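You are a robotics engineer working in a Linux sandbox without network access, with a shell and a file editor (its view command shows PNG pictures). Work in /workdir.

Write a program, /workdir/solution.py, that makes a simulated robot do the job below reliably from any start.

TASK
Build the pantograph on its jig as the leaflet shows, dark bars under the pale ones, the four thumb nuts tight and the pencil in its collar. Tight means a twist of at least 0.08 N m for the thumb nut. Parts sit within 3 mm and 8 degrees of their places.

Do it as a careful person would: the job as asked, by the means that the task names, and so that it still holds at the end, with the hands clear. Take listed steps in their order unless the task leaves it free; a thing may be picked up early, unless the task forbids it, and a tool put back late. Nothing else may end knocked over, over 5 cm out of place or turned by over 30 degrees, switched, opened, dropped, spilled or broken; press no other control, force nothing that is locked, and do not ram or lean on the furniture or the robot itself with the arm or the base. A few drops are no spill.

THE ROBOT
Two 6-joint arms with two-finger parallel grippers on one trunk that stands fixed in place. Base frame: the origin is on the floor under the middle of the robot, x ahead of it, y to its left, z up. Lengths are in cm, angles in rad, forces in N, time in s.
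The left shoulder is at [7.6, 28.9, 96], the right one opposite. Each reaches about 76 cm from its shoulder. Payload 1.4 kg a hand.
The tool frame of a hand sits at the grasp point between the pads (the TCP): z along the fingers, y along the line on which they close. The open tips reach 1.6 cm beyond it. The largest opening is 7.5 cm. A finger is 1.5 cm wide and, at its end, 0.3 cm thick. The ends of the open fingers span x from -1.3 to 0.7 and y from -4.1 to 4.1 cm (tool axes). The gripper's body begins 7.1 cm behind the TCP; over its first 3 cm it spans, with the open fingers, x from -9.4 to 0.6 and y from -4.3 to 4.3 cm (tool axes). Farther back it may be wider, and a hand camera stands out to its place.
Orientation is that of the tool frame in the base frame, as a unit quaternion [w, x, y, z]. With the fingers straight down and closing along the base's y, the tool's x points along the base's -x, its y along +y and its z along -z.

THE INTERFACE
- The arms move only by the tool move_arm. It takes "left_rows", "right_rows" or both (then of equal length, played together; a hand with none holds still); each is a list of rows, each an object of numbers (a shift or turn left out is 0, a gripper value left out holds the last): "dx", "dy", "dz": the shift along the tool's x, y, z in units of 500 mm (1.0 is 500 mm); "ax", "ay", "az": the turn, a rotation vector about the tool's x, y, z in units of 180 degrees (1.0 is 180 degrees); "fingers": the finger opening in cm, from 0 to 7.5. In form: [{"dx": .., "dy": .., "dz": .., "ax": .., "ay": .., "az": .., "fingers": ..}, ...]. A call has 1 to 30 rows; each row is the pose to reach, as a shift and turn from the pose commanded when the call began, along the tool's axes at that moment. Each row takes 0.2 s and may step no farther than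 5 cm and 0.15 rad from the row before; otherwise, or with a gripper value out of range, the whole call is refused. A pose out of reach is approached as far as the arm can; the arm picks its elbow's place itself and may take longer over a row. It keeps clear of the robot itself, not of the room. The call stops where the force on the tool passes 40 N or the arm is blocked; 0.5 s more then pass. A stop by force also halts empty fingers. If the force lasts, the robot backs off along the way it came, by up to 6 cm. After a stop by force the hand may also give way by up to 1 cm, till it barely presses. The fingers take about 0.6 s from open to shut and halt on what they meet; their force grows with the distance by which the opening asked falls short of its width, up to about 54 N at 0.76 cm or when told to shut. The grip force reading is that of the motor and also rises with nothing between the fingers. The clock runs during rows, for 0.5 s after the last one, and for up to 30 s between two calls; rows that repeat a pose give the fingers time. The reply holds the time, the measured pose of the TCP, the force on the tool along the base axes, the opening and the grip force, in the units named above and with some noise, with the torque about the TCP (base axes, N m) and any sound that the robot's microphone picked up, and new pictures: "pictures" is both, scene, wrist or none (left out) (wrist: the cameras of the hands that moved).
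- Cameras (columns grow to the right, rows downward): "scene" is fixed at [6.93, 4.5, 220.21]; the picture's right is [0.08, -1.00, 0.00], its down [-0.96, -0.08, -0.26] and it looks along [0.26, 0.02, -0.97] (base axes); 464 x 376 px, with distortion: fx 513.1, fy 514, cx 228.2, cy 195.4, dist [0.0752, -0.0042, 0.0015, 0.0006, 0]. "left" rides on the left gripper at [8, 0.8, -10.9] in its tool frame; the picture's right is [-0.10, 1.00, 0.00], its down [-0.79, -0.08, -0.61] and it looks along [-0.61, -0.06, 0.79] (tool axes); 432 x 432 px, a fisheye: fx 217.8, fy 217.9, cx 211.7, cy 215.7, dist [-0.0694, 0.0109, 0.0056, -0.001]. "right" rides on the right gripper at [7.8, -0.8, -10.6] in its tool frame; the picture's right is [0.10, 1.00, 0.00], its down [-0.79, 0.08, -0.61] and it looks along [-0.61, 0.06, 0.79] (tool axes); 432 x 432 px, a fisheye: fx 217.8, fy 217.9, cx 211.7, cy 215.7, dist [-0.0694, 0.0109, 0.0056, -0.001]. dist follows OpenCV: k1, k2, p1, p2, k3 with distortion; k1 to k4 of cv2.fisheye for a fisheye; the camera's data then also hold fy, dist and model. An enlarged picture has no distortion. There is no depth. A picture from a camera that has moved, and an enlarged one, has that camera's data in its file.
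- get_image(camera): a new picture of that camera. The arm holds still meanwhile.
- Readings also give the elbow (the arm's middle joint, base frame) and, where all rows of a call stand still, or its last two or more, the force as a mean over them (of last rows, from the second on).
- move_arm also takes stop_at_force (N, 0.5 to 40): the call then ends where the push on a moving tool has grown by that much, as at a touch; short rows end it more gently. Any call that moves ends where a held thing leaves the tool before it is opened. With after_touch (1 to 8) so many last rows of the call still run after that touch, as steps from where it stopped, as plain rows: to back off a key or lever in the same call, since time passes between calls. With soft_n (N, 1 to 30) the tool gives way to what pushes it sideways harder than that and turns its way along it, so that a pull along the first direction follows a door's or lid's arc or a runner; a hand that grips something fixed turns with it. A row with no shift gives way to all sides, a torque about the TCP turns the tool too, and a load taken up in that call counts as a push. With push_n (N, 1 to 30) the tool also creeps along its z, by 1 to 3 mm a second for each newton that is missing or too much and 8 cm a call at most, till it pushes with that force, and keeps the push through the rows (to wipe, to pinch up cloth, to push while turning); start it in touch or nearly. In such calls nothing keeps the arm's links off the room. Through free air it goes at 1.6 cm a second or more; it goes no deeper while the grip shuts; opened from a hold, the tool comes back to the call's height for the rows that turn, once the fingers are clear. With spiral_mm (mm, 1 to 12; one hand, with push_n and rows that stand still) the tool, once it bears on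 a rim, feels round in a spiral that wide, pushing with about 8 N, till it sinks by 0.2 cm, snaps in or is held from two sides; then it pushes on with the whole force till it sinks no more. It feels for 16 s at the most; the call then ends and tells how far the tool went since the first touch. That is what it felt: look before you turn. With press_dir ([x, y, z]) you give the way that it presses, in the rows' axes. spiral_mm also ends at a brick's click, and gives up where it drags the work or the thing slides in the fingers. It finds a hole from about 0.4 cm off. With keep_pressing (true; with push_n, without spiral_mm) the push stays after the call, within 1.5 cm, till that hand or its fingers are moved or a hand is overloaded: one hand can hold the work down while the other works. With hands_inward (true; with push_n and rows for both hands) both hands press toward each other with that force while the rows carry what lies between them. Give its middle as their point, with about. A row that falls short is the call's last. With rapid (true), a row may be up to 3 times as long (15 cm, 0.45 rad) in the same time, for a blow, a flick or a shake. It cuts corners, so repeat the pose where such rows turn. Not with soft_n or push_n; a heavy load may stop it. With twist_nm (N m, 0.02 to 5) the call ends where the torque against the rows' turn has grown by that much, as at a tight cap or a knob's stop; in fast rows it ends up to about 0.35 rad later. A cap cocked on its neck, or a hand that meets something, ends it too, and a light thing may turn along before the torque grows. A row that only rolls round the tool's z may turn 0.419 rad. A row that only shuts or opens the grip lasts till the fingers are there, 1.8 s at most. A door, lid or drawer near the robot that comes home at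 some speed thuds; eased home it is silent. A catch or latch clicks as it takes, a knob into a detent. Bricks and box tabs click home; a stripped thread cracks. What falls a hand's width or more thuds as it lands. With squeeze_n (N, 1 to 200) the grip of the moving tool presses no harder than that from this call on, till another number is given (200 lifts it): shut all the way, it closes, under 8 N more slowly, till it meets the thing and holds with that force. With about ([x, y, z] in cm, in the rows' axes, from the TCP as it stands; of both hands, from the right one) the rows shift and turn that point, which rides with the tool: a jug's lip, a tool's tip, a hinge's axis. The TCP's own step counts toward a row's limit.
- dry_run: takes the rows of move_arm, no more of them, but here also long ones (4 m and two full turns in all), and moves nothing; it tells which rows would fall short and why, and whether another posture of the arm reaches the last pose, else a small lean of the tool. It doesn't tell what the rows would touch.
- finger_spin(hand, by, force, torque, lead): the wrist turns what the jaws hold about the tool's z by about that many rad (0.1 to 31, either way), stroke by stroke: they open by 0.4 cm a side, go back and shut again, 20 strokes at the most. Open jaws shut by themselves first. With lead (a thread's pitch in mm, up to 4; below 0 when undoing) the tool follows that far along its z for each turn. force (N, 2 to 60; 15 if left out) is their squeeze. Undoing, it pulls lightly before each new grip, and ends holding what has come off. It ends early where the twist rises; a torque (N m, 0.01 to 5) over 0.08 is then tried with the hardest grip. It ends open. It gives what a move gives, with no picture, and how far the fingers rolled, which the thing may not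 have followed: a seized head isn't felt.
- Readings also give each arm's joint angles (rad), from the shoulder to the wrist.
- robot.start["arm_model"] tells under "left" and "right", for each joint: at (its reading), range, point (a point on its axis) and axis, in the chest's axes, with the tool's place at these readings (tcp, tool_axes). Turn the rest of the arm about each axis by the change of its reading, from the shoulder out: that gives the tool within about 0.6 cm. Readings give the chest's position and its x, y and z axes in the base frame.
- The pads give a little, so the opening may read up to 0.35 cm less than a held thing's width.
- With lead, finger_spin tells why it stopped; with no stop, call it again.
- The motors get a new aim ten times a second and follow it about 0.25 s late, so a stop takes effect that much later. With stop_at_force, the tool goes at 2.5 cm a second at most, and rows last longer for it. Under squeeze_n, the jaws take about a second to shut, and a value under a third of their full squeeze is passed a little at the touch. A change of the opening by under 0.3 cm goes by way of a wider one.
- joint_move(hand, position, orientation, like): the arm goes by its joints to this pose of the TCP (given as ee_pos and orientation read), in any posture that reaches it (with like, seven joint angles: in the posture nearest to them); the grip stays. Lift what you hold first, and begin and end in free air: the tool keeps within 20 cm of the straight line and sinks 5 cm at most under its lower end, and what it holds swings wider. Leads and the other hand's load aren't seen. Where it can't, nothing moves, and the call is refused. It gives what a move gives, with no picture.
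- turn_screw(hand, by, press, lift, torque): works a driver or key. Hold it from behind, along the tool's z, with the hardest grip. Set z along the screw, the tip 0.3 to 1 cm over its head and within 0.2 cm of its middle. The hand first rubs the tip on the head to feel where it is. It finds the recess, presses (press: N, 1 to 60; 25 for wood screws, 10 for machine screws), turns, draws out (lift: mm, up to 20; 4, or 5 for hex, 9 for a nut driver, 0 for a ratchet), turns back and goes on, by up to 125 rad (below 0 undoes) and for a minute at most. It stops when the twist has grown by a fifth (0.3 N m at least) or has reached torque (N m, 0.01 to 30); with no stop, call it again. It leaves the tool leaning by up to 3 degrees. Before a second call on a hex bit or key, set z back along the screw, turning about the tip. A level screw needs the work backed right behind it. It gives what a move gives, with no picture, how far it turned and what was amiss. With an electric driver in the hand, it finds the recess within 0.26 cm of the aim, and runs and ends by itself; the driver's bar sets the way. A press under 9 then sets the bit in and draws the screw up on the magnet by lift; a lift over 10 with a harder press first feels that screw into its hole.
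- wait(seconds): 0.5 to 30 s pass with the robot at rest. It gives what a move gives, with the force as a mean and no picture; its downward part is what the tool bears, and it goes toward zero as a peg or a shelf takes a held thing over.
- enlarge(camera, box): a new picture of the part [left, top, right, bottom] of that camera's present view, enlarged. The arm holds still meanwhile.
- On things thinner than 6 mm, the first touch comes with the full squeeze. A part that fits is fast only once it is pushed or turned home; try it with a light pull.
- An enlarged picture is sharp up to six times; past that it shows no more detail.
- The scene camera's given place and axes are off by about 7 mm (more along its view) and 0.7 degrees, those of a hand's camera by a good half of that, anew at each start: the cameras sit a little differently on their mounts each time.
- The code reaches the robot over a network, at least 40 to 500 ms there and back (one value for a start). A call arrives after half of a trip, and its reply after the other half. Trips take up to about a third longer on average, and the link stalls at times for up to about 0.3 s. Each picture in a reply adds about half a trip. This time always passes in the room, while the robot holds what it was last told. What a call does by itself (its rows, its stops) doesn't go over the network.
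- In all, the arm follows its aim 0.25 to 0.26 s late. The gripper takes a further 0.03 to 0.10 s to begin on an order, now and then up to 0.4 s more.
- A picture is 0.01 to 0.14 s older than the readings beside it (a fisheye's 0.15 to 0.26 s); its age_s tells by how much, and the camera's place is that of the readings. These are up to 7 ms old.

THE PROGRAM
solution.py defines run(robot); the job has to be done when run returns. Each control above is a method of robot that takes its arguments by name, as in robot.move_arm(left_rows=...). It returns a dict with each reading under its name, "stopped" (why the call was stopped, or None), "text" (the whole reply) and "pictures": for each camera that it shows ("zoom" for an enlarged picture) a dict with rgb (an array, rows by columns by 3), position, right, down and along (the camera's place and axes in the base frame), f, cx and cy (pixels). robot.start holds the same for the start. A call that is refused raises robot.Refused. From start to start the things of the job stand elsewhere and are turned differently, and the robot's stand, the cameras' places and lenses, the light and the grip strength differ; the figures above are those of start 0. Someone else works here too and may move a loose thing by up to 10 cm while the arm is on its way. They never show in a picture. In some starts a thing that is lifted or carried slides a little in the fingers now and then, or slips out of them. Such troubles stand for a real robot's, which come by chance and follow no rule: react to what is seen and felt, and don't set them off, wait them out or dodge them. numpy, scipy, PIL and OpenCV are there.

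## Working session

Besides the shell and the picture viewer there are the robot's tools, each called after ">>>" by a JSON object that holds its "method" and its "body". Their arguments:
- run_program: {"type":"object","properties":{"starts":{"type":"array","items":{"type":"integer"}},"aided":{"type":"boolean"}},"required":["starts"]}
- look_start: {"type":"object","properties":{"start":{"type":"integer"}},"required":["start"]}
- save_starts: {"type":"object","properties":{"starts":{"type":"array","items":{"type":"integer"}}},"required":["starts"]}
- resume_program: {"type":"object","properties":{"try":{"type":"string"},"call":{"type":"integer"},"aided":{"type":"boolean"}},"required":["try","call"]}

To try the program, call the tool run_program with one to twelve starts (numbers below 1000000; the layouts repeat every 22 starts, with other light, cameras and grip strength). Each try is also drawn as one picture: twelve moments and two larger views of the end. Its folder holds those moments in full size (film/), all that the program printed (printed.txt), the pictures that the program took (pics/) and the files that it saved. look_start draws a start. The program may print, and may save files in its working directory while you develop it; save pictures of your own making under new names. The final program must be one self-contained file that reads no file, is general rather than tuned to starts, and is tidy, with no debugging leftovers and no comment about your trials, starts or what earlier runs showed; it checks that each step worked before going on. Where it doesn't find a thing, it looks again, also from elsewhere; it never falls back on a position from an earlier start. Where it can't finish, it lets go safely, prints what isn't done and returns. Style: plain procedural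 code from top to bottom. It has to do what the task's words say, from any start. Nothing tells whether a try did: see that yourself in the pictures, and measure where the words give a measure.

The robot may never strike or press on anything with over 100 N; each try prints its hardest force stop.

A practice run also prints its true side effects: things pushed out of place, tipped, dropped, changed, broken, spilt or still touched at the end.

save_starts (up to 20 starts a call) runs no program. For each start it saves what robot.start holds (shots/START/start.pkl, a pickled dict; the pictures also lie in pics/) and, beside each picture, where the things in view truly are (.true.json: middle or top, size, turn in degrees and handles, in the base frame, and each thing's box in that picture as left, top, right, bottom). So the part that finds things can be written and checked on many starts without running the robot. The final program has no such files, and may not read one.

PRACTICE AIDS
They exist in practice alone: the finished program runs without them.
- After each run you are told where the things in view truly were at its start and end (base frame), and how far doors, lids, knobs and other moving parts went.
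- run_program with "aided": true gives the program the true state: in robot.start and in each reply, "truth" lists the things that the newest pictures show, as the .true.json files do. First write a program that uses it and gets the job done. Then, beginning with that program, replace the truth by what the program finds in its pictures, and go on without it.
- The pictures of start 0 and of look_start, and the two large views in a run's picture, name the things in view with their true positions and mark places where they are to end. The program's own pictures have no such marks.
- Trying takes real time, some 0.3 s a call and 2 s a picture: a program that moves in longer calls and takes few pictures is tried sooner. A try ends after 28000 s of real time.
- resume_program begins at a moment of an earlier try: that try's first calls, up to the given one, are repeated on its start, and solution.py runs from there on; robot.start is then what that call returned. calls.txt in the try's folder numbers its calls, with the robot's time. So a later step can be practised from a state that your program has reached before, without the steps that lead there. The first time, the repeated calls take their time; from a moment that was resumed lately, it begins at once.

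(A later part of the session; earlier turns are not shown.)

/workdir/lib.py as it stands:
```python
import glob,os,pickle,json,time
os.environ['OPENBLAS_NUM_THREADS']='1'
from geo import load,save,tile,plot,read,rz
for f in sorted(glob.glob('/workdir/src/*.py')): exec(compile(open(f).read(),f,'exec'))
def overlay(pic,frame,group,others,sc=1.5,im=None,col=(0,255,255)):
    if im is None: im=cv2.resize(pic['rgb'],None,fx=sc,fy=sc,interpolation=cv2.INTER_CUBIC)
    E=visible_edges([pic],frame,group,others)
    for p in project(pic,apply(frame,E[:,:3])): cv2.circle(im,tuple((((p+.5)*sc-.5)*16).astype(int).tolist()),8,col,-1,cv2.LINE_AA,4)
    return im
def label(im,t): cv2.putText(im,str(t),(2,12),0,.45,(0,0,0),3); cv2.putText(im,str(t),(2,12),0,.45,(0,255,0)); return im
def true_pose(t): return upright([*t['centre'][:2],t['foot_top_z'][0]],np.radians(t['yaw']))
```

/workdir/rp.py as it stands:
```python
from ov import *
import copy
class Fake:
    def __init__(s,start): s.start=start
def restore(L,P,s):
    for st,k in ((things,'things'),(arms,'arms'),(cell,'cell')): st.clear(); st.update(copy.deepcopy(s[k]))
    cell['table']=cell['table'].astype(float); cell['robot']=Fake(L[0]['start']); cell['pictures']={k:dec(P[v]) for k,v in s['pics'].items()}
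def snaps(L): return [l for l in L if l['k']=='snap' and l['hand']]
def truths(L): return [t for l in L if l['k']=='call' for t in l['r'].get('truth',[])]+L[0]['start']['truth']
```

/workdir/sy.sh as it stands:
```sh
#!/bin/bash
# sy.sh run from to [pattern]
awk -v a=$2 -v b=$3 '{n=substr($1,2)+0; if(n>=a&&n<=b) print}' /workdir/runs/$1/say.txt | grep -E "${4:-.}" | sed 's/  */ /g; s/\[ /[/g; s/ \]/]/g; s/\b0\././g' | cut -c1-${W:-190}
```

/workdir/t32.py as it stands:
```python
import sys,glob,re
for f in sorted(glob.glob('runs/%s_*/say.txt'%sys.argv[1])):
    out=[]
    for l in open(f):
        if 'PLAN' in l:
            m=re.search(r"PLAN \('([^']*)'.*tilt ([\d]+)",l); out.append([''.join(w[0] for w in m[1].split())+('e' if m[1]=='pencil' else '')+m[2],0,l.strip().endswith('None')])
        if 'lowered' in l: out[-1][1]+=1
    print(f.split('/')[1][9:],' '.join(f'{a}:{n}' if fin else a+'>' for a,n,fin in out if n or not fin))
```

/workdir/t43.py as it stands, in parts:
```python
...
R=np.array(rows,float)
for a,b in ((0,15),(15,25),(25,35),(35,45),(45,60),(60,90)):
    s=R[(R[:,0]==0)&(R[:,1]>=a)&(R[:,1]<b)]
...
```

```bash
cd /workdir && sed -i "s/^for a,b in ((0,15)/s=R[(R[:,0]==0)\&(R[:,2]>28)]; print('far',len(s),np.sort(s[:,3]-s[:,4])[:10].round(2))\nfor a,b in ((0,15)/" t43.py; python3 t43.py $(ls runs | grep -E '^01[56]_') | tail -8; df -h /workdir | tail -1; cp -r src tmp/src_019
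```

```text
far 55 [0.14 0.17 0.18 0.18 0.21 0.21 0.22 0.22 0.23 0.23]
0 15 3 [0.14 0.14 0.15 0.17 0.32]
15 25 5 [0.18 0.18 0.19 0.28 0.33]
25 35 54 [0.18 0.19 0.23 0.32 0.36]
35 45 78 [0.23 0.23 0.26 0.36 0.43]
45 60 100 [0.23 0.24 0.27 0.43 0.49]
60 90 53 [0.01 0.05 0.27 0.38 0.45]
/dev/vda        252G  7.4G   74G  10% /
```

>>> {"method": "run_program", "body": {"starts": [112,114,115,116,118,121,125,126,127,128,129,130], "aided": true}}

```text
start 112: the program ran to its end; ended at 1868 s after 1012 calls; force stops 0; side effects: none; picture: runs/019_start112/film.png
truly, at the start (base frame, cm): pantograph jig middle [55.7, -23.0, 76.5], turned -90.0 degrees; pivot post middle [39.0, -19.9, 76.3], turned -111.0 degrees; pivot post middle [39.5, -57.1, 76.3], turned -34.0 degrees; pivot post middle [70.2, -41.1, 76.3], turned 113.0 degrees; pivot post middle [50.0, -46.4, 76.3], turned 15.0 degrees; long dark bar middle [51.8, 10.9, 75.7], turned 33.0 degrees; short dark bar middle [46.4, 19.3, 75.7], turned 33.0 degrees; short pale bar middle [54.5, 6.7, 75.7], turned 33.0 degrees; long pale bar middle [49.1, 15.1, 76.4], turned 33.0 degrees; red pencil stub middle [73.3, -48.1, 78.7], turned 112.0 degrees; thumb nut middle [55.3, -47.6, 74.7], turned -5.0 degrees; thumb nut middle [45.7, -52.1, 74.7], turned 23.0 degrees; thumb nut middle [39.8, -24.1, 74.7], turned -42.0 degrees; thumb nut middle [64.7, -47.5, 74.7], turned -154.0 degrees; address label middle [59.2, 34.5, 81.5], turned -90.0 degrees; red tape gun middle [56.0, 48.2, 76.9], turned 5.0 degrees
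truly, at the end (base frame, cm): pantograph jig middle [55.7, -23.0, 76.5], turned -90.0 degrees; pivot post middle [56.2, -15.2, 77.5], turned -91.0 degrees; pivot post middle [64.2, -23.0, 77.5], turned 0.0 degrees; pivot post middle [48.2, -23.0, 77.5], turned 89.0 degrees; pivot post middle [56.2, -30.7, 77.5], turned -3.0 degrees; long dark bar middle [56.2, -15.2, 77.9], turned -44.0 degrees; short dark bar middle [52.2, -26.8, 77.9], turned -44.0 degrees; short pale bar middle [52.3, -19.1, 78.5], turned 44.0 degrees; long pale bar middle [56.2, -30.7, 79.2], turned -136.0 degrees; red pencil stub middle [48.1, -38.4, 80.2], turned 106.0 degrees; thumb nut middle [56.2, -15.2, 79.5], turned 37.0 degrees; thumb nut middle [56.2, -30.7, 79.5], turned 48.0 degrees; thumb nut middle [64.2, -23.0, 79.5], turned -47.0 degrees; thumb nut middle [48.2, -23.0, 79.5], turned -135.0 degrees; address label middle [59.2, 34.5, 81.5], turned -90.0 degrees; brown carton back bottom flap middle [43.8, 67.5, 75.1], turned to 0.0 degrees (shut 90.0, open 0.0)
truly, parts that move: brown carton right bottom flap turns from 90 (shut) to 0 (open) degrees: -0 at the start, -0 to -0 on the way, -0 at the end; brown carton back bottom flap turns from 90 (shut) to 0 (open) degrees: 0 at the start, 0 to 0 on the way, 0 at the end

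start 114: the program ran to its end; ended at 2026 s after 1064 calls; force stops 0; side effects: none; picture: runs/019_start114/film.png
truly, at the start (base frame, cm): pantograph jig middle [45.7, -3.0, 76.5], turned -90.0 degrees; pivot post middle [68.9, -37.0, 76.3], turned -145.0 degrees; pivot post middle [34.1, -37.4, 76.3], turned -143.0 degrees; pivot post middle [50.4, -37.2, 76.3], turned 180.0 degrees; pivot post middle [71.2, -33.1, 76.3], turned -74.0 degrees; long dark bar middle [42.3, 30.2, 75.7], turned -24.0 degrees; short dark bar middle [46.5, 39.4, 75.7], turned -24.0 degrees; short pale bar middle [40.3, 25.7, 75.7], turned -24.0 degrees; long pale bar middle [44.4, 34.8, 76.4], turned -24.0 degrees; red pencil stub middle [53.9, -25.6, 78.7], turned 91.0 degrees; thumb nut middle [52.3, -31.2, 74.7], turned -161.0 degrees; thumb nut middle [60.8, -25.2, 74.7], turned 46.0 degrees; thumb nut middle [40.4, -28.4, 74.7], turned 62.0 degrees; thumb nut middle [29.3, -31.0, 74.7], turned -169.0 degrees; pencil block middle [53.9, -25.7, 76.0], turned 91.0 degrees; bar rest middle [43.4, 32.5, 74.7], turned -114.0 degrees
truly, at the end (base frame, cm): pantograph jig middle [45.7, -3.0, 76.5], turned -90.0 degrees; pivot post middle [46.2, -10.7, 77.5], turned 178.0 degrees; pivot post middle [46.2, 4.8, 77.5], turned -91.0 degrees; pivot post middle [54.2, -3.0, 77.5], turned -180.0 degrees; pivot post middle [38.2, -3.0, 77.5], turned -91.0 degrees; long dark bar middle [46.2, 4.8, 77.9], turned -44.0 degrees; short dark bar middle [42.2, -6.9, 77.9], turned -44.0 degrees; short pale bar middle [42.2, 0.9, 78.5], turned 45.0 degrees; long pale bar middle [46.2, -10.8, 79.2], turned -136.0 degrees; red pencil stub middle [38.2, -18.5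, 80.2], turned 98.0 degrees; thumb nut middle [46.2, 4.8, 79.5], turned 175.0 degrees; thumb nut middle [38.2, -3.0, 79.5], turned 108.0 degrees; thumb nut middle [54.2, -3.0, 79.5], turned 89.0 degrees; thumb nut middle [46.2, -10.7, 79.5], turned -142.0 degrees; address label middle [49.2, 54.5, 81.5], turned -90.0 degrees; label feeder middle [51.8, 54.5, 77.7], turned -90.0 degrees
Trouble: a pose is out of reach
Trouble: nut 0 isn't where it was

start 115: the program ran to its end; ended at 1986 s after 959 calls; force stops 0; side effects: none; picture: runs/019_start115/film.png
truly, at the start (base frame, cm): pantograph jig middle [45.7, 27.0, 76.5], turned -90.0 degrees; pivot post middle [28.5, 38.1, 76.3], turned -25.0 degrees; pivot post middle [29.0, 21.8, 76.3], turned -148.0 degrees; pivot post middle [64.8, -2.8, 76.3], turned 133.0 degrees; pivot post middle [56.0, -4.3, 76.3], turned 167.0 degrees; long dark bar middle [42.7, 55.7, 75.7], turned -12.0 degrees; short dark bar middle [44.8, 65.5, 75.7], turned -12.0 degrees; short pale bar middle [41.6, 50.8, 75.7], turned -12.0 degrees; long pale bar middle [43.7, 60.6, 76.4], turned -12.0 degrees; red pencil stub middle [64.9, 8.4, 78.7], turned 94.0 degrees; thumb nut middle [41.7, 4.6, 74.7], turned -57.0 degrees; thumb nut middle [46.9, 2.8, 74.7], turned 34.0 degrees; thumb nut middle [37.2, -1.3, 74.7], turned 20.0 degrees; thumb nut middle [51.4, -2.0, 74.7], turned 109.0 degrees; bar rest middle [43.2, 58.1, 74.7], turned -102.0 degrees
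truly, at the end (base frame, cm): pantograph jig middle [45.7, 27.0, 76.5], turned -90.0 degrees; pivot post middle [46.2, 34.7, 77.5], turned 0.0 degrees; pivot post middle [54.2, 27.0, 77.5], turned -92.0 degrees; pivot post middle [38.2, 27.0, 77.5], turned 178.0 degrees; pivot post middle [46.2, 19.3, 77.5], turned 179.0 degrees; long dark bar middle [46.2, 34.8, 77.9], turned -44.0 degrees; short dark bar middle [42.2, 23.2, 77.9], turned -44.0 degrees; short pale bar middle [42.2, 30.9, 78.5], turned 44.0 degrees; long pale bar middle [46.1, 19.3, 79.2], turned -137.0 degrees; red pencil stub middle [38.1, 11.6, 80.2], turned 79.0 degrees; thumb nut middle [54.2, 27.0, 79.5], turned -21.0 degrees; thumb nut middle [46.2, 34.7, 79.5], turned 72.0 degrees; thumb nut middle [46.2, 19.3, 79.5], turned 60.0 degrees; thumb nut middle [38.2, 27.0, 79.5], turned 141.0 degrees; bar rest middle [43.3, 58.1, 74.7], turned -102.0 degrees

start 116: the program ran to its end; ended at 1936 s after 1022 calls; force stops 0; side effects: none; picture: runs/019_start116/film.png
truly, at the start (base frame, cm): pantograph jig middle [45.7, -3.0, 76.5], turned -90.0 degrees; pivot post middle [60.4, -10.5, 76.3], turned -165.0 degrees; pivot post middle [46.1, -33.7, 76.3], turned 62.0 degrees; pivot post middle [70.9, -31.1, 76.3], turned -162.0 degrees; pivot post middle [44.7, -29.8, 76.3], turned -37.0 degrees; long dark bar middle [46.3, 28.2, 75.7], turned -29.0 degrees; short dark bar middle [51.2, 37.0, 75.7], turned -29.0 degrees; short pale bar middle [43.9, 23.8, 75.7], turned -29.0 degrees; long pale bar middle [48.7, 32.6, 76.4], turned -29.0 degrees; red pencil stub middle [58.3, -27.8, 78.7], turned 58.0 degrees; thumb nut middle [44.2, -25.5, 74.7], turned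 174.0 degrees; thumb nut middle [65.9, -33.6, 74.7], turned 18.0 degrees; thumb nut middle [28.7, -5.1, 74.7], turned 121.0 degrees; thumb nut middle [50.4, -31.2, 74.7], turned 29.0 degrees; bar rest middle [47.5, 30.4, 74.7], turned -119.0 degrees
truly, at the end (base frame, cm): pantograph jig middle [45.7, -3.0, 76.5], turned -90.0 degrees; pivot post middle [46.2, -10.8, 77.5], turned 178.0 degrees; pivot post middle [54.2, -3.0, 77.5], turned 90.0 degrees; pivot post middle [38.2, -3.0, 77.5], turned 178.0 degrees; long dark bar middle [46.2, 4.8, 77.9], turned -44.0 degrees; short dark bar middle [42.2, -6.9, 77.9], turned -44.0 degrees; short pale bar middle [42.2, 0.9, 78.5], turned 44.0 degrees; long pale bar middle [46.2, -10.8, 79.2], turned -136.0 degrees; red pencil stub middle [38.2, -18.5, 80.2], turned 62.0 degrees; thumb nut middle [46.2, -10.8, 79.5], turned -161.0 degrees; thumb nut middle [38.2, -3.0, 79.5], turned 62.0 degrees; thumb nut middle [46.2, 4.8, 79.5], turned 138.0 degrees; thumb nut middle [54.2, -3.0, 79.5], turned 62.0 degrees; address label middle [49.2, 54.5, 81.5], turned -90.0 degrees; bar rest middle [47.5, 30.4, 74.7], turned -119.0 degrees; label feeder middle [51.8, 54.5, 77.7], turned -90.0 degrees

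start 118: the program ran to its end; ended at 1638 s after 870 calls; force stops 0; side effects: none; picture: runs/019_start118/film.png
truly, at the start (base frame, cm): pantograph jig middle [45.7, 27.0, 76.5], turned -90.0 degrees; pivot post middle [28.4, 21.6, 76.3], turned 6.0 degrees; pivot post middle [47.8, -1.8, 76.3], turned -13.0 degrees; pivot post middle [60.6, 28.1, 76.3], turned 113.0 degrees; pivot post middle [30.3, 13.3, 76.3], turned 157.0 degrees; long dark bar middle [42.7, 57.4, 75.7], turned -9.0 degrees; short dark bar middle [44.2, 67.3, 75.7], turned -9.0 degrees; short pale bar middle [41.9, 52.5, 75.7], turned -9.0 degrees; long pale bar middle [40.7, 63.5, 76.4], turned -9.0 degrees; red pencil stub middle [49.4, 3.5, 78.7], turned 98.0 degrees; thumb nut middle [60.9, 14.9, 74.7], turned -85.0 degrees; thumb nut middle [35.1, -2.2, 74.7], turned 128.0 degrees; thumb nut middle [49.2, -7.9, 74.7], turned -135.0 degrees; thumb nut middle [55.5, 0.6, 74.7], turned 111.0 degrees; bar rest middle [43.1, 59.9, 74.7], turned -99.0 degrees
truly, at the end (base frame, cm): pantograph jig middle [45.7, 27.0, 76.5], turned -90.0 degrees; pivot post middle [46.2, 19.3, 77.5], turned 89.0 degrees; pivot post middle [38.2, 27.0, 77.5], turned 90.0 degrees; long dark bar middle [46.2, 34.7, 77.9], turned -44.0 degrees; short dark bar middle [42.2, 23.1, 77.9], turned -44.0 degrees; short pale bar middle [42.2, 30.9, 78.5], turned 44.0 degrees; long pale bar middle [46.1, 19.3, 79.2], turned -137.0 degrees; red pencil stub middle [38.1, 11.6, 80.2], turned 101.0 degrees; thumb nut middle [38.2, 27.0, 79.5], turned -103.0 degrees; thumb nut middle [54.2, 27.0, 79.5], turned -175.0 degrees; thumb nut middle [46.2, 19.3, 79.5], turned -106.0 degrees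; thumb nut middle [46.2, 34.7, 79.5], turned 142.0 degrees; bar rest middle [43.1, 59.9, 74.7], turned -99.0 degrees

start 121: the program ran to its end; ended at 2093 s after 1013 calls; force stops 0; side effects: none; picture: runs/019_start121/film.png
truly, at the start (base frame, cm): pantograph jig middle [52.0, 0.3, 76.5], turned 88.0 degrees; pivot post middle [44.4, -26.7, 76.3], turned -60.0 degrees; pivot post middle [42.8, -31.8, 76.3], turned 128.0 degrees; pivot post middle [51.1, -21.3, 76.3], turned -33.0 degrees; pivot post middle [56.6, -25.6, 76.3], turned 54.0 degrees; long dark bar middle [50.3, 35.2, 75.7], turned 14.0 degrees; short dark bar middle [47.9, 44.9, 75.7], turned 14.0 degrees; short pale bar middle [51.5, 30.3, 75.7], turned 14.0 degrees; long pale bar middle [49.1, 40.0, 76.4], turned 14.0 degrees; red pencil stub middle [63.3, -22.5, 78.7], turned 94.0 degrees; thumb nut middle [38.8, -26.1, 74.7], turned -119.0 degrees; thumb nut middle [52.3, -31.1, 74.7], turned -96.0 degrees; thumb nut middle [31.3, -29.7, 74.7], turned 99.0 degrees; thumb nut middle [32.1, -19.3, 74.7], turned -109.0 degrees; bar rest middle [49.7, 37.6, 74.7], turned -76.0 degrees
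truly, at the end (base frame, cm): pantograph jig middle [52.0, 0.3, 76.5], turned 88.0 degrees; pivot post middle [43.5, 0.5, 77.5], turned -92.0 degrees; pivot post middle [51.3, -7.4, 77.5], turned -2.0 degrees; pivot post middle [59.5, 0.1, 77.5], turned 87.0 degrees; long dark bar middle [51.2, -7.4, 77.9], turned -46.0 degrees; short dark bar middle [55.6, 4.1, 77.9], turned -46.0 degrees; short pale bar middle [55.3, -3.7, 78.5], turned -138.0 degrees; long pale bar middle [51.7, 8.0, 79.2], turned 42.0 degrees; red pencil stub middle [59.9, 15.4, 80.2], turned 131.0 degrees; thumb nut middle [43.5, 0.5, 79.5], turned -95.0 degrees; thumb nut middle [51.7, 8.0, 79.5], turned -53.0 degrees; thumb nut middle [59.5, 0.1, 79.5], turned -172.0 degrees; thumb nut middle [51.3, -7.4, 79.5], turned -97.0 degrees; bar rest middle [49.7, 37.6, 74.7], turned -76.0 degrees; address label middle [54.2, 59.5, 81.5], turned -90.0 degrees; label feeder middle [56.8, 59.5, 77.7], turned -90.0 degrees

start 125: the program ran to its end; ended at 2276 s after 1003 calls; force stops 0; side effects: none; picture: runs/019_start125/film.png
truly, at the start (base frame, cm): pantograph jig middle [55.7, 7.0, 76.5], turned -90.0 degrees; pivot post middle [40.2, 10.8, 76.3], turned 36.0 degrees; pivot post middle [47.6, -23.9, 76.3], turned 81.0 degrees; pivot post middle [50.9, -20.1, 76.3], turned -113.0 degrees; pivot post middle [42.0, -18.2, 76.3], turned -62.0 degrees; long dark bar middle [53.6, 39.2, 75.7], turned 11.0 degrees; short dark bar middle [51.8, 49.0, 75.7], turned 11.0 degrees; short pale bar middle [54.5, 34.3, 75.7], turned 11.0 degrees; long pale bar middle [52.7, 44.1, 76.4], turned 11.0 degrees; red pencil stub middle [61.2, -15.8, 78.7], turned 96.0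 degrees; thumb nut middle [70.5, -23.5, 74.7], turned 66.0 degrees; thumb nut middle [72.7, -18.4, 74.7], turned 59.0 degrees; thumb nut middle [55.7, -18.5, 74.7], turned 18.0 degrees; thumb nut middle [40.6, 0.7, 74.7], turned 139.0 degrees; bar rest middle [53.1, 41.7, 74.7], turned -79.0 degrees
truly, at the end (base frame, cm): pantograph jig middle [55.7, 7.0, 76.5], turned -90.0 degrees; pivot post middle [56.2, 14.8, 77.5], turned 88.0 degrees; pivot post middle [56.2, -0.8, 77.5], turned 88.0 degrees; pivot post middle [48.2, 7.0, 77.5], turned -90.0 degrees; long dark bar middle [56.2, 14.7, 77.9], turned -44.0 degrees; short dark bar middle [52.2, 3.2, 77.9], turned -44.0 degrees; short pale bar middle [52.2, 10.9, 78.5], turned 44.0 degrees; long pale bar middle [56.2, -0.7, 79.2], turned -136.0 degrees; red pencil stub middle [61.2, -15.8, 78.7], turned 96.0 degrees; thumb nut middle [79.1, -25.2, 74.7], turned 62.0 degrees; thumb nut middle [56.2, -0.8, 79.5], turned 98.0 degrees; thumb nut middle [56.2, 14.8, 79.5], turned 67.0 degrees; thumb nut middle [64.2, 7.0, 79.5], turned 154.0 degrees; pencil block middle [61.2, -15.9, 76.0], turned 96.0 degrees; bar rest middle [53.1, 41.7, 74.7], turned -79.0 degrees
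Trouble: nut 2 isn't where it was
Trouble: no nut can be brought to its seat
Trouble: nut 2 can't be reached
Trouble: no nut can be brought to its seat
Trouble: nut 2 can't be reached
Trouble: no nut can be brought to its seat
Trouble: nut 2 can't be reached
Trouble: no nut can be brought to its seat
Trouble: nut 2 can't be reached
Trouble: no nut can be brought to its seat
Trouble: nut 2 can't be reached
Trouble: no nut can be brought to its seat
Trouble: nut 2 can't be reached
Trouble: no nut can be brought to its seat
                                            ^^^^^^^^^^^^^^^^^^^^^^^^^^^^^^^
RuntimeError: dev limit

start 126: the program ran to its end; ended at 2678 s after 1128 calls; force stops 0; side effects: none; picture: runs/019_start126/film.png
truly, at the start (base frame, cm): pantograph jig middle [55.7, -8.0, 76.5], turned -90.0 degrees; pivot post middle [50.3, -39.6, 76.3], turned 108.0 degrees; pivot post middle [37.9, -28.6, 76.3], turned 111.0 degrees; pivot post middle [45.2, -37.9, 76.3], turned -43.0 degrees; pivot post middle [38.2, -33.0, 76.3], turned 44.0 degrees; long dark bar middle [60.6, 24.1, 75.7], turned 32.0 degrees; short dark bar middle [55.3, 32.7, 75.7], turned 32.0 degrees; short pale bar middle [63.2, 19.9, 75.7], turned 32.0 degrees; long pale bar middle [58.0, 28.4, 76.4], turned 32.0 degrees; red pencil stub middle [70.9, -38.1, 78.7], turned 61.0 degrees; thumb nut middle [39.8, -8.6, 74.7], turned -95.0 degrees; thumb nut middle [51.6, -31.7, 74.7], turned 140.0 degrees; thumb nut middle [57.0, -37.5, 74.7], turned -15.0 degrees; thumb nut middle [44.4, -32.1, 74.7], turned -57.0 degrees; address label middle [59.2, 49.5, 81.5], turned -90.0 degrees; label feeder middle [61.8, 49.5, 77.7], turned -90.0 degrees
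truly, at the end (base frame, cm): pantograph jig middle [55.7, -8.0, 76.5], turned -90.0 degrees; pivot post middle [56.2, -15.8, 77.5], turned 87.0 degrees; pivot post middle [64.2, -8.0, 77.5], turned 90.0 degrees; pivot post middle [56.2, -0.3, 77.5], turned 0.0 degrees; pivot post middle [48.2, -8.0, 77.5], turned 88.0 degrees; long dark bar middle [56.2, -0.3, 77.9], turned -44.0 degrees; short dark bar middle [52.3, -11.9, 77.9], turned -44.0 degrees; short pale bar middle [52.3, -4.1, 78.5], turned -136.0 degrees; long pale bar middle [56.2, -15.8, 79.2], turned -136.0 degrees; red pencil stub middle [48.2, -23.5, 80.2], turned 74.0 degrees; thumb nut middle [56.2, -0.3, 79.5], turned -63.0 degrees; thumb nut middle [56.2, -15.8, 79.5], turned 156.0 degrees; thumb nut middle [64.2, -8.0, 79.5], turned 11.0 degrees; thumb nut middle [48.2, -8.0, 79.5], turned -38.0 degrees; address label middle [59.2, 49.5, 81.5], turned -90.0 degrees; bar rest middle [59.3, 26.3, 74.7], turned -58.0 degrees

start 127: the program ran to its end; ended at 2383 s after 1088 calls; force stops 0; side effects: none; picture: runs/019_start127/film.png
truly, at the start (base frame, cm): pantograph jig middle [52.4, -14.5, 76.5], turned -91.0 degrees; pivot post middle [38.1, -23.2, 76.3], turned -94.0 degrees; pivot post middle [57.2, -47.7, 76.3], turned 145.0 degrees; pivot post middle [68.7, -26.2, 76.3], turned -48.0 degrees; pivot post middle [42.4, -47.6, 76.3], turned -146.0 degrees; long dark bar middle [55.6, 20.5, 75.7], turned 24.0 degrees; short dark bar middle [51.6, 29.6, 75.7], turned 24.0 degrees; short pale bar middle [57.6, 15.9, 75.7], turned 24.0 degrees; long pale bar middle [53.6, 25.0, 76.4], turned 24.0 degrees; red pencil stub middle [66.6, -39.7, 78.7],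 turned 100.0 degrees; thumb nut middle [36.2, -17.2, 74.7], turned 1.0 degrees; thumb nut middle [53.6, -38.4, 74.7], turned -147.0 degrees; thumb nut middle [74.4, -38.0, 74.7], turned -179.0 degrees; thumb nut middle [65.0, -48.4, 74.7], turned -125.0 degrees; address label middle [59.2, 44.5, 81.5], turned -90.0 degrees; bar rest middle [54.6, 22.8, 74.7], turned -66.0 degrees
truly, at the end (base frame, cm): pantograph jig middle [52.2, -14.5, 76.5], turned -91.0 degrees; pivot post middle [52.9, -6.8, 77.5], turned -92.0 degrees; pivot post middle [60.7, -14.7, 77.5], turned 179.0 degrees; pivot post middle [44.7, -14.3, 77.5], turned -91.0 degrees; pivot post middle [52.5, -22.3, 77.5], turned -92.0 degrees; long dark bar middle [52.9, -6.8, 77.9], turned -45.0 degrees; short dark bar middle [48.6, -18.3, 77.9], turned 135.0 degrees; short pale bar middle [48.8, -10.5, 78.5], turned -137.0 degrees; long pale bar middle [52.5, -22.3, 79.2], turned -138.0 degrees; red pencil stub middle [44.3, -29.8, 80.2], turned 99.0 degrees; thumb nut middle [52.9, -6.8, 79.5], turned 4.0 degrees; thumb nut middle [60.7, -14.7, 79.5], turned -119.0 degrees; thumb nut middle [44.7, -14.3, 79.5], turned -164.0 degrees; thumb nut middle [52.5, -22.3, 79.5], turned -99.0 degrees; address label middle [59.2, 44.5, 81.5], turned -90.0 degrees; bar rest middle [54.6, 22.8, 74.7], turned -66.0 degrees
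Trouble: no nut can be brought to its seat
Trouble: nut 2 can't be taken this way

start 128: the program ran to its end; ended at 2390 s after 1178 calls; force stops 0; side effects: none; picture: runs/019_start128/film.png
truly, at the start (base frame, cm): pantograph jig middle [50.7, -3.0, 76.5], turned -90.0 degrees; pivot post middle [63.2, -30.6, 76.3], turned 132.0 degrees; pivot post middle [41.7, -27.2, 76.3], turned 141.0 degrees; pivot post middle [32.0, -36.8, 76.3], turned -144.0 degrees; pivot post middle [39.9, -37.6, 76.3], turned 40.0 degrees; long dark bar middle [51.3, 27.0, 75.7], turned -32.0 degrees; short dark bar middle [56.7, 35.4, 75.7], turned -32.0 degrees; short pale bar middle [48.6, 22.8, 75.7], turned -32.0 degrees; long pale bar middle [54.0, 31.2, 76.4], turned -32.0 degrees; red pencil stub middle [55.7, -31.1, 78.7], turned 115.0 degrees; thumb nut middle [35.2, 1.0, 74.7], turned -58.0 degrees; thumb nut middle [37.6, -25.8, 74.7], turned 88.0 degrees; thumb nut middle [75.5, -34.5, 74.7], turned -123.0 degrees; thumb nut middle [35.8, -7.5, 74.7], turned -161.0 degrees; pencil block middle [55.7, -31.2, 76.0], turned 115.0 degrees; address label middle [54.2, 54.5, 81.5], turned -90.0 degrees
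truly, at the end (base frame, cm): pantograph jig middle [50.7, -3.0, 76.5], turned -90.0 degrees; pivot post middle [43.2, -3.0, 77.5], turned 92.0 degrees; pivot post middle [51.2, -10.7, 77.5], turned 178.0 degrees; pivot post middle [59.2, -3.0, 77.5], turned 90.0 degrees; long dark bar middle [51.2, 4.7, 77.9], turned -44.0 degrees; short dark bar middle [47.2, -6.9, 77.9], turned -44.0 degrees; short pale bar middle [47.2, 0.9, 78.5], turned -136.0 degrees; long pale bar middle [51.1, -10.8, 79.2], turned -136.0 degrees; red pencil stub middle [43.1, -18.5, 80.2], turned 136.0 degrees; thumb nut middle [51.2, 4.7, 79.5], turned -55.0 degrees; thumb nut middle [51.2, -10.7, 79.5], turned 103.0 degrees; thumb nut middle [43.2, -3.0, 79.5], turned -73.0 degrees; thumb nut middle [59.2, -3.0, 79.5], turned -166.0 degrees; address label middle [54.2, 54.5, 81.5], turned -90.0 degrees; bar rest middle [52.7, 29.1, 74.7], turned -122.0 degrees; pencil block middle [55.9, -31.2, 76.0], turned 116.0 degrees

start 129: the program ran to its end; ended at 3101 s after 2068 calls; force stops 0; side effects: panto nut elbow is still touched; picture: runs/019_start129/film.png
truly, at the start (base frame, cm): pantograph jig middle [46.7, -4.5, 76.5], turned 85.0 degrees; pivot post middle [50.4, -27.1, 76.3], turned -8.0 degrees; pivot post middle [45.2, -35.7, 76.3], turned 102.0 degrees; pivot post middle [58.5, -37.5, 76.3], turned 2.0 degrees; pivot post middle [53.9, -27.7, 76.3], turned -61.0 degrees; long dark bar middle [50.1, 27.5, 75.7], turned -5.0 degrees; short dark bar middle [50.9, 37.5, 75.7], turned -5.0 degrees; short pale bar middle [49.6, 22.5, 75.7], turned -5.0 degrees; long pale bar middle [43.7, 33.7, 76.2], turned 175.0 degrees; red pencil stub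 middle [52.6, -35.9, 78.7], turned 67.0 degrees; thumb nut middle [40.5, -30.6, 74.7], turned 126.0 degrees; thumb nut middle [61.3, -33.4, 74.7], turned -148.0 degrees; thumb nut middle [33.9, -26.8, 74.7], turned -11.0 degrees; thumb nut middle [45.1, -31.5, 74.7], turned -57.0 degrees; bar rest middle [50.3, 30.0, 74.7], turned -95.0 degrees; pencil block middle [52.6, -36.0, 76.0], turned 67.0 degrees
truly, at the end (base frame, cm): pantograph jig middle [46.7, -4.5, 76.5], turned 85.0 degrees; pivot post middle [45.5, -12.1, 77.5], turned -5.0 degrees; pivot post middle [47.0, 3.3, 77.5], turned 85.0 degrees; pivot post middle [54.2, -5.2, 77.5], turned -6.0 degrees; pivot post middle [38.2, -3.7, 77.5], turned -95.0 degrees; long dark bar middle [45.5, -12.1, 77.9], turned -50.0 degrees; short dark bar middle [50.6, -0.9, 77.9], turned -50.0 degrees; short pale bar middle [49.8, -8.7, 78.5], turned -141.0 degrees; long pale bar middle [47.0, 3.3, 79.2], turned -142.0 degrees; red pencil stub middle [52.6, -35.9, 78.7], turned 67.0 degrees; thumb nut middle [38.3, -3.8, 80.9], turned 137.0 degrees; thumb nut middle [61.3, -33.4, 74.7], turned -148.0 degrees; thumb nut middle [31.9, 0.0, 74.7], turned 70.0 degrees; thumb nut middle [45.1, -31.5, 74.7], turned -57.0 degrees; bar rest middle [50.3, 30.0, 74.7], turned -95.0 degrees; pencil block middle [52.6, -36.0, 76.0], turned 67.0 degrees
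Trouble: long pale bar doesn't go in
Trouble: long pale bar doesn't go in
Trouble: long pale bar doesn't go in
Trouble: long pale bar doesn't go in
Trouble: long pale bar doesn't go in
Trouble: long pale bar doesn't go in
Trouble: nut 3 doesn't go in
Trouble: nut 3 doesn't go in
Trouble: nut 2 doesn't go in
                                            ^^^^^^^^^^^^^^^^^^^^^^^^^^^^^^^
RuntimeError: dev limit

start 130: the program ran to its end; ended at 1621 s after 839 calls; force stops 0; side effects: none; picture: runs/019_start130/film.png
truly, at the start (base frame, cm): pantograph jig middle [45.7, 27.0, 76.5], turned -90.0 degrees; pivot post middle [31.1, 24.1, 76.3], turned -161.0 degrees; pivot post middle [27.8, 18.8, 76.3], turned 7.0 degrees; pivot post middle [50.7, 2.7, 76.3], turned 149.0 degrees; pivot post middle [60.4, 30.5, 76.3], turned 100.0 degrees; long dark bar middle [38.9, 58.1, 75.7], turned -3.0 degrees; short dark bar middle [39.5, 68.1, 75.7], turned -3.0 degrees; short pale bar middle [38.6, 53.1, 75.7], turned -3.0 degrees; long pale bar middle [40.0, 64.1, 76.4], turned 178.0 degrees; red pencil stub middle [53.6, -4.5, 78.7], turned 85.0 degrees; thumb nut middle [36.7, -7.9, 74.7], turned -61.0 degrees; thumb nut middle [37.9, -3.2, 74.7], turned 159.0 degrees; thumb nut middle [31.0, 8.4, 74.7], turned -150.0 degrees; thumb nut middle [29.4, 13.5, 74.7], turned -37.0 degrees; bar rest middle [39.1, 60.6, 74.7], turned -93.0 degrees; pencil block middle [53.6, -4.6, 76.0], turned 85.0 degrees
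truly, at the end (base frame, cm): pantograph jig middle [45.7, 27.0, 76.5], turned -90.0 degrees; pivot post middle [54.2, 27.0, 77.5], turned 178.0 degrees; pivot post middle [46.2, 34.8, 77.5], turned -2.0 degrees; pivot post middle [46.2, 19.3, 77.5], turned 88.0 degrees; pivot post middle [38.2, 27.0, 77.5], turned 88.0 degrees; long dark bar middle [46.2, 34.7, 77.9], turned -44.0 degrees; short dark bar middle [42.2, 23.2, 77.9], turned -44.0 degrees; short pale bar middle [42.2, 30.9, 78.5], turned 44.0 degrees; long pale bar middle [46.2, 19.2, 79.2], turned -135.0 degrees; red pencil stub middle [38.4, 11.4, 80.2], turned 120.0 degrees; thumb nut middle [54.2, 27.0, 79.5], turned -6.0 degrees; thumb nut middle [46.2, 34.8, 79.5], turned -145.0 degrees; thumb nut middle [38.2, 27.0, 79.5], turned -155.0 degrees; thumb nut middle [46.2, 19.3, 79.5], turned 4.0 degrees; bar rest middle [39.1, 60.6, 74.7], turned -93.0 degrees
```

```bash
cd /workdir; W=150 ./sy.sh 019_start129 0 3000 'PLAN|TROUB' | head -30; python3 t32.py 019 | cut -c1-200
```

```text
[60 124s] PLAN ('post', ('apex',)) ('post 1', 'right', 1) .5 tilt 8.0 [.193 -. 2.911] None
[88 163s] PLAN ('post', ('left',)) ('post 3', 'right', 0) .1 tilt .0 [-.1 . 2.85] None
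[117 200s] PLAN ('post', ('right',)) ('post 2', 'right', 2) 1.1 tilt 16.0 [-.288 . 2.94] None
[149 243s] PLAN ('post', ('base',)) ('post 0', 'right', 2) .9 tilt 16.0 [.288 -. 2.94] None
[219 340s] PLAN ('long dark bar', ('anchor', 'left', 'apex')) ('long dark bar', 'left', 12) 1.4 tilt 16.0 [5.888 -. 1.75] None
[254 386s] PLAN ('short dark bar', ('base', 'right')) ('short dark bar', 'left', 2) 2.4 tilt 16.0 [.288 -. 1.75] None
[296 440s] PLAN ('short pale bar', ('left', 'base')) ('short pale bar', 'left', 0) 2.6 tilt 1.0 [.1 -. 1.66] [31. 12. 74. . . 1.571]
[320 472s] PLAN ('short pale bar', ('left', 'base')) ('short pale bar', 'right', 1) .3 tilt 8.0 [-.193 . 1.721] None
[362 529s] PLAN ('long pale bar', ('apex', 'right', 'ring')) ('long pale bar', 'left', 40) 1.1 tilt 5.0 [-2.9 . 1.66] None
[513 749s] TROUBLE long pale bar doesn't go in
[651 959s] TROUBLE long pale bar doesn't go in
[668 993s] PLAN ('long pale bar', ('apex', 'right', 'ring')) ('long pale bar', 'left', 41) 1.5 tilt 8.0 [-2.993 . 1.721] None
[816 1208s] TROUBLE long pale bar doesn't go in
[956 1423s] TROUBLE long pale bar doesn't go in
[974 1460s] PLAN ('long pale bar', ('apex', 'right', 'ring')) ('long pale bar', 'left', 61) 1.5 tilt 8.0 [2.607 . 1.721] None
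[1113 1661s] TROUBLE long pale bar doesn't go in
[1246 1865s] TROUBLE long pale bar doesn't go in
[1263 1900s] PLAN ('long pale bar', ('apex', 'right', 'ring')) ('long pale bar', 'left', 20) 1.8 tilt .0 [-5.7 . 1.66] None
[1307 1956s] PLAN ('nut', ('apex',)) ('nut 3', 'right', 0) .1 tilt .0 [-.026 .097 1.95] None
[1504 2259s] TROUBLE nut 3 doesn't go in
[1698 2550s] TROUBLE nut 3 doesn't go in
[1714 2571s] PLAN ('nut', ('apex',)) ('nut 2', 'right', 0) .1 tilt .0 [.026 .097 1.95] None
[1910 2869s] TROUBLE nut 2 doesn't go in
112 p28:1 p16:1 p8:1 p49> p0:1 ldb22:1 sdb32:1 spb28:1 lpb8> lpb8:1 n28:1 n16:1 n8:1 n33:1 pe53:1
114 p16:1 p16:1 p42> p8:1 p42> p0:1 ldb1:1 sdb8:1 spb1:1 lpb0> lpb0:1 n22:2 n16:2 n8:1 n28:1 pe8:1
115 p8:1 p0:1 p33:1 p42> p0:1 ldb2:1 sdb16:1 spb1:1 lpb8> lpb22:1 n8:1 n8:1 n8:1 n22:1 pe38:1
116 p22:1 p22:1 p28:1 p49> p0:1 ldb8:1 sdb8:1 spb1:1 lpb0> lpb8:1 n22:1 n8:1 n8:1 n33:1 pe22:1
118 p0:1 p0:1 p8:1 p28:1 ldb2:1 sdb8:1 spb0:1 lpb8> lpb15:1 n8:1 n22:1 n22:1 n22:1 pe16:1
121 p8:1 p8:1 p0> p16:1 p38:1 ldb16:1 sdb16:1 spb9> spb16:1 lpb8:1 n8:1 n16:1 n33:1 n33:1 pe58:1
125 p38:1 p16:1 p28:1 p28:1 ldb8:1 sdb16:1 spb8:1 lpb8> lpb16:1 n38:1 n16> n16:1 n51> n28:1
126 p38:1 p33:1 p16:1 p8:1 ldb16:1 sdb28:1 spb23> spb16:1 lpb8> lpb8:1 n38:1 n28:1 n16:1 n8:1 pe46:1
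127 p28:1 p16:1 p8:1 p46> p8:1 ldb22:1 sdb8> sdb8:1 spb16> spb8:1 lpb8> lpb8:1 n28:1 n22:1 n38:1 n53> n53> n8:1 pe38:1
128 p33:1 p28:1 p8:1 p33:1 ldb8:2 sdb16:1 spb1:1 lpb8> lpb8:1 n33:1 n16:1 n16:1 n54> n8:1 pe16:1
129 p8:1 p0:1 p16:1 p16:2 ldb16:1 sdb16:1 spb1> spb8:1 lpb5:12 lpb8:12 lpb8:12 lpb0:1 n0:12 n0:10
130 p8:1 p0:1 p0:1 p28:1 ldb2:1 sdb8:1 spb1:1 lpb0:1 n8:1 n0:1 n0:1 n8:1 pe22:1
```

```bash
cd /workdir && W=140 ./sy.sh 019_start129 0 3000 'obs . post 1 |confirm post 1' | head -24; echo;  W=160 ./sy.sh 019_start129 1307 1400 'lowered|sunk|obs . post' | head; python3 ov.py 019_start129 3 1 88:post 237:post 380:post\ 1 381:post\ 1 1322:post 1323:post
```

```text
[31 54s] obs r post 1 met [.77] d [.18 -.35 -.03] [. . -2.9] chi 1.1 at [53.16 -28.02 74.]
[63 130s] obs r post 1 met [.77 .77 .77] d [.05 .06 .27] [.1 -.3 2.3] chi 2.2 at [52.88 -27.58 74.]
[65 133s] obs r post 1 met [.81 .81 .81] d [-.06 -.1 .22] [. -.1 .1] chi 3.0 at [53.5 -27.28 74.]
[67 136s] obs r post 1 met [.87 .89 .88] d [-.09 .06 -.06] [.1 -. -.1] chi 1.7 at [53.44 -27.34 74.]
[71 141s] obs r post 1 met [.56 .56 .56] d [-.02 -.01 .04] [-.3 1.1 .7] chi 1.6 at [52.95 -27.28 76.23]
[75 148s] obs r post 1 met [.46 .45 .46] d [.04 . .06] [-.4 .7 -.3] chi 1.3 at [37.38 -3.59 79.82]
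[88 163s] obs r post 1 met [.71 .71 .71] d [.06 .01 .09] [-.2 -.2 -1.1] chi 1.1 at [37.58 -3.4 75.2]
[88 163s] confirm post 1 [.01 .] ([38.2, -3.7], [75.2, 79.7], -95.0, 0)
[239 367s] obs l post 1 met [.46] d [.05 -.01 .12] [-.2 -. 1.3] chi 1.4 at [37.39 -3.95 75.2]
[381 557s] obs l post 1 UNSEEN met [.] d [. . .] [-. -. -.] chi .0 at [37.45 -3.96 75.21]
[406 594s] obs l post 1 UNSEEN met [.] d [-. -. -.] [-. . .] chi .0 at [37.44 -3.97 75.21]
[431 630s] obs l post 1 UNSEEN met [.] d [. . .] [-. . .] chi .0 at [37.44 -3.97 75.21]
[457 666s] obs l post 1 UNSEEN met [.] d [. . .] [. -. -.] chi .0 at [37.44 -3.97 75.21]
[479 696s] obs l post 1 UNSEEN met [.] d [. . -.] [-. -. .] chi .0 at [37.44 -3.97 75.21]
[496 721s] obs l post 1 UNSEEN met [.] d [. -. .] [-. -. .] chi .0 at [37.44 -3.97 75.21]
[525 775s] obs l post 1 UNSEEN met [.] d [. -. .] [. . .] chi .0 at [37.42 -3.96 75.21]
[550 810s] obs l post 1 UNSEEN met [.] d [-. . .] [-. . .] chi .0 at [37.42 -3.97 75.21]
[575 845s] obs l post 1 UNSEEN met [.] d [-. -. -.] [-. -. -.] chi .0 at [37.42 -3.97 75.21]
[591 868s] obs l post 1 UNSEEN met [.] d [-. . .] [-. -. .] chi .0 at [37.42 -3.97 75.21]
[616 904s] obs l post 1 UNSEEN met [.] d [. -. .] [-. . .] chi .0 at [37.42 -3.97 75.21]
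[636 932s] obs l post 1 UNSEEN met [.] d [. -. -.] [. -. -.] chi .0 at [37.42 -3.97 75.21]
[687 1017s] obs l post 1 UNSEEN met [.] d [-. -. .] [-. -. -.] chi .0 at [37.41 -3.95 75.21]
[711 1051s] obs l post 1 UNSEEN met [.] d [-. -. .] [-. . .] chi .0 at [37.42 -3.95 75.21]
[740 1093s] obs l post 1 UNSEEN met [.] d [-. -. .] [. -. .] chi .0 at [37.41 -3.95 75.21]

[1323 1986s] obs r post 1 met [.48] d [-.03 -. -.04] [-.2 -.7 -.3] chi .3 at [37.42 -3.95 75.21]
[1347 2022s] lowered (0, 0) [.07 .093 .436 -.003 .014 .013] lag [-.1 2.4 .3 -.7 -.2 -.3] F [-2.5, -1.1, 6.5] w 2.07
[1350 2029s] sunk 0 [.2 .85] lag [.1 1.8 .6 -1.7 .2 -.1] F [.2, .9, 4.9] w 2.07 ([38.5, -3.7], [80.2, 81.6], 32.0, 1)
[1354 2032s] obs r post 1 met [.42] d [-.01 -. -.01] [.2 -.1 -.1] chi .3 at [37.43 -3.96 75.21]
[1378 2068s] lowered (-.05, 0) [-.043 -.069 .473 -.011 .016 .002] lag [-.1 1.8 .9 -1.2 -.2 -.2] F [-1.7, -.6, 7.6] w 2.07
[1381 2075s] sunk 0 [.09 .83] lag [.1 1.4 1.1 -2.4 .1 -.2] F [.2, -.6, 6.6] w 2.07 ([38.3, -3.7], [80.2, 81.6], 31.0, 0)
[1385 2078s] obs r post 1 met [.38] d [.02 . .06] [.7 -.1 -.5] chi 1.0 at [37.44 -3.95 75.21]
```

```bash
cd /workdir && W=160 ./sy.sh 019_start129 1400 2100 'sunk' | sed 's/lag.*w 2//' | head -14; W=160 ./sy.sh 019_start129 362 440 'lowered|sunk|obs . post [023]|obs . long|home' | head -24; python3 ov.py 019_start129 3 1 1323:post 1350:jig 1322:nut  r380 r381 r382
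```

```text
[1412 2121s] sunk 0 [.12 .87] .05 ([38.4, -3.7], [80.2, 81.6], 32.0, 0)
[1442 2165s] sunk 0 [.06 .86] .05 ([38.2, -3.7], [80.2, 81.6], 31.0, 0)
[1472 2209s] sunk 0 [.11 .84] .05 ([38.3, -3.8], [80.2, 81.6], 30.0, 0)
[1503 2256s] sunk 0 [.25 .85] .05 ([38.4, -3.5], [80.1, 81.6], 30.0, 1)
[1542 2314s] sunk 0 [.21 .86] .05 ([38.5, -3.6], [80.2, 81.6], 30.0, 1)
[1573 2360s] sunk 0 [.18 .86] .05 ([38.2, -3.8], [80.2, 81.6], 28.0, 1)
[1604 2407s] sunk 0 [.04 .88] .02 ([38.3, -3.7], [80.2, 81.6], 28.0, 1)
[1635 2454s] sunk 0 [.28 .86] .02 ([38.0, -3.7], [80.2, 81.6], 26.0, 1)
[1666 2500s] sunk 0 [.16 .83] .0 ([38.3, -3.8], [80.2, 81.6], 25.0, 0)
[1697 2547s] sunk 0 [.19 .87] lag [-.1 1.7 .9 -2.4 -.3 -.1] F [-.2, -1.1, 6.6] w 1.96 ([38.2, -3.8], [80.2, 81.6], 20.0, 0)
[1756 2638s] sunk 0 [.03 .79] .02 ([38.3, -3.7], [80.2, 81.6], 162.0, 0)
[1785 2681s] sunk 0 [.22 .83] .0 ([38.4, -3.6], [80.2, 81.6], 161.0, 1)
[1816 2727s] sunk 0 [.07 .79] lag [.1 2.7 1.1 -2.5 .2 -.1] F [-.7, .0, 9.5] w 1.98 ([38.3, -3.6], [80.2, 81.6], 159.0, 0)
[1847 2774s] sunk 0 [.14 .8] lag [-. 2.6 1.2 -2.8 .3 -.3] F [-.5, .1, 9.2] w 1.98 ([38.1, -3.7], [80.2, 81.6], 157.0, 0)
[366 540s] obs l long pale bar met [.58 .58 .58] d [.11 .11 -.17] [.6 -.8 -.4] chi 2.1 at [45.09 33.33 75.44]
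[369 542s] obs l long pale bar met [.54 .55 .55] d [.06 .03 .01] [.2 -.2 .] chi 1.1 at [45.12 33.34 75.42]
[372 545s] obs l long pale bar met [.6 .6 .6] d [.01 .01 .01] [.1 -.1 -.] chi .7 at [45.14 33.34 75.42]
[373 548s] home left 1 nudges .7 from [-.01 .02 -.28] to [.02 .01 .09] [.1 .8 -.]
[377 551s] obs l long pale bar met [.6 .6 .6] d [-.02 .01 .02] [-. .1 .] chi .5 at [44.83 33.34 78.1]
[380 557s] obs l long pale bar met [.49 .49 .47] d [. -.01 -.01] [. -.1 .] chi .6 at [45.74 3.24 83.2]
[382 557s] obs l post 2 UNSEEN met [.] d [-. -. .] [-. . -.] chi .0 at [46.25 3.03 75.2]
[386 562s] obs l long pale bar met [.46 .46 .46] d [-. -. .] [-. . -.] chi .2 at [46.3 2.88 80.53]
[391 570s] home left 5 nudges 2.1 from [-.05 .11 -.77] to [-.06 . -.08] [-.4 -.1 .]
[396 578s] home left 4 nudges .9 from [-.07 .02 -.08] to [-.13 .03 -.3] [-. .2 .]
[397 578s] home left 0 nudges .9 from [-.09 .01 -.29] to [-.09 .01 -.29] [-.1 .1 .1]
[400 584s] lowered (0, 0) [-.03 -.001 -.036 .003 .005 -.001] lag [.2 1.2 .1 .4 .2 -.2] F [.8, -.8, 3.3] w 1.89
[402 591s] sunk 1.0 [.12 1.52] lag [.1 1.9 1. -1.6 -.5 -.2] F [-.2, .2, 6.6] w 1.89 ([45.5, 2.0], [79.7, 81.8], -141.0, 0)
[405 594s] obs l long pale bar met [.49 .47 .46] d [. -. .] [. -. .1] chi .8 at [45.95 3.25 83.66]
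[407 594s] obs l post 2 UNSEEN met [.] d [-. -. .] [-. -. .] chi .0 at [46.24 3.03 75.2]
[411 598s] obs l long pale bar met [.44 .44 .44] d [-. -. .] [-. . -.] chi .1 at [46.31 3.01 80.38]
[416 607s] home left 5 nudges 2.0 from [-.09 -.01 -.62] to [-.03 .17 -.36] [.6 -.1 .2]
[421 614s] home left 4 nudges .6 from [-.02 .15 -.34] to [-.15 .1 -.49] [.2 .3 -.2]
[422 614s] home left 0 nudges .8 from [-.15 .11 -.52] to [-.15 .11 -.52] [.3 .4 -.2]
[425 620s] lowered (-.05, 0) [-.129 -.023 -.061 . .006 .002] lag [-.1 1.4 .1 -.3 .3 .3] F [-3.2, 2.5, 3.1] w 1.89
[427 626s] sunk 1.0 [.22 1.52] lag [.1 1.8 1.4 -1.8 -.5 -.3] F [1.5, .0, 8.2] w 1.89 ([45.5, 2.0], [79.7, 81.8], -142.0, 0)
[430 630s] obs l long pale bar met [.49 .49 .46] d [. . .] [. -.1 .] chi .3 at [45.79 3.4 83.38]
[432 630s] obs l post 2 UNSEEN met [.] d [-. . .] [. . -.] chi .0 at [46.24 3.03 75.2]
[436 634s] obs l long pale bar met [.43 .43 .43] d [. -. -.] [-. -. .] chi .0 at [46.17 3.04 79.97]
```

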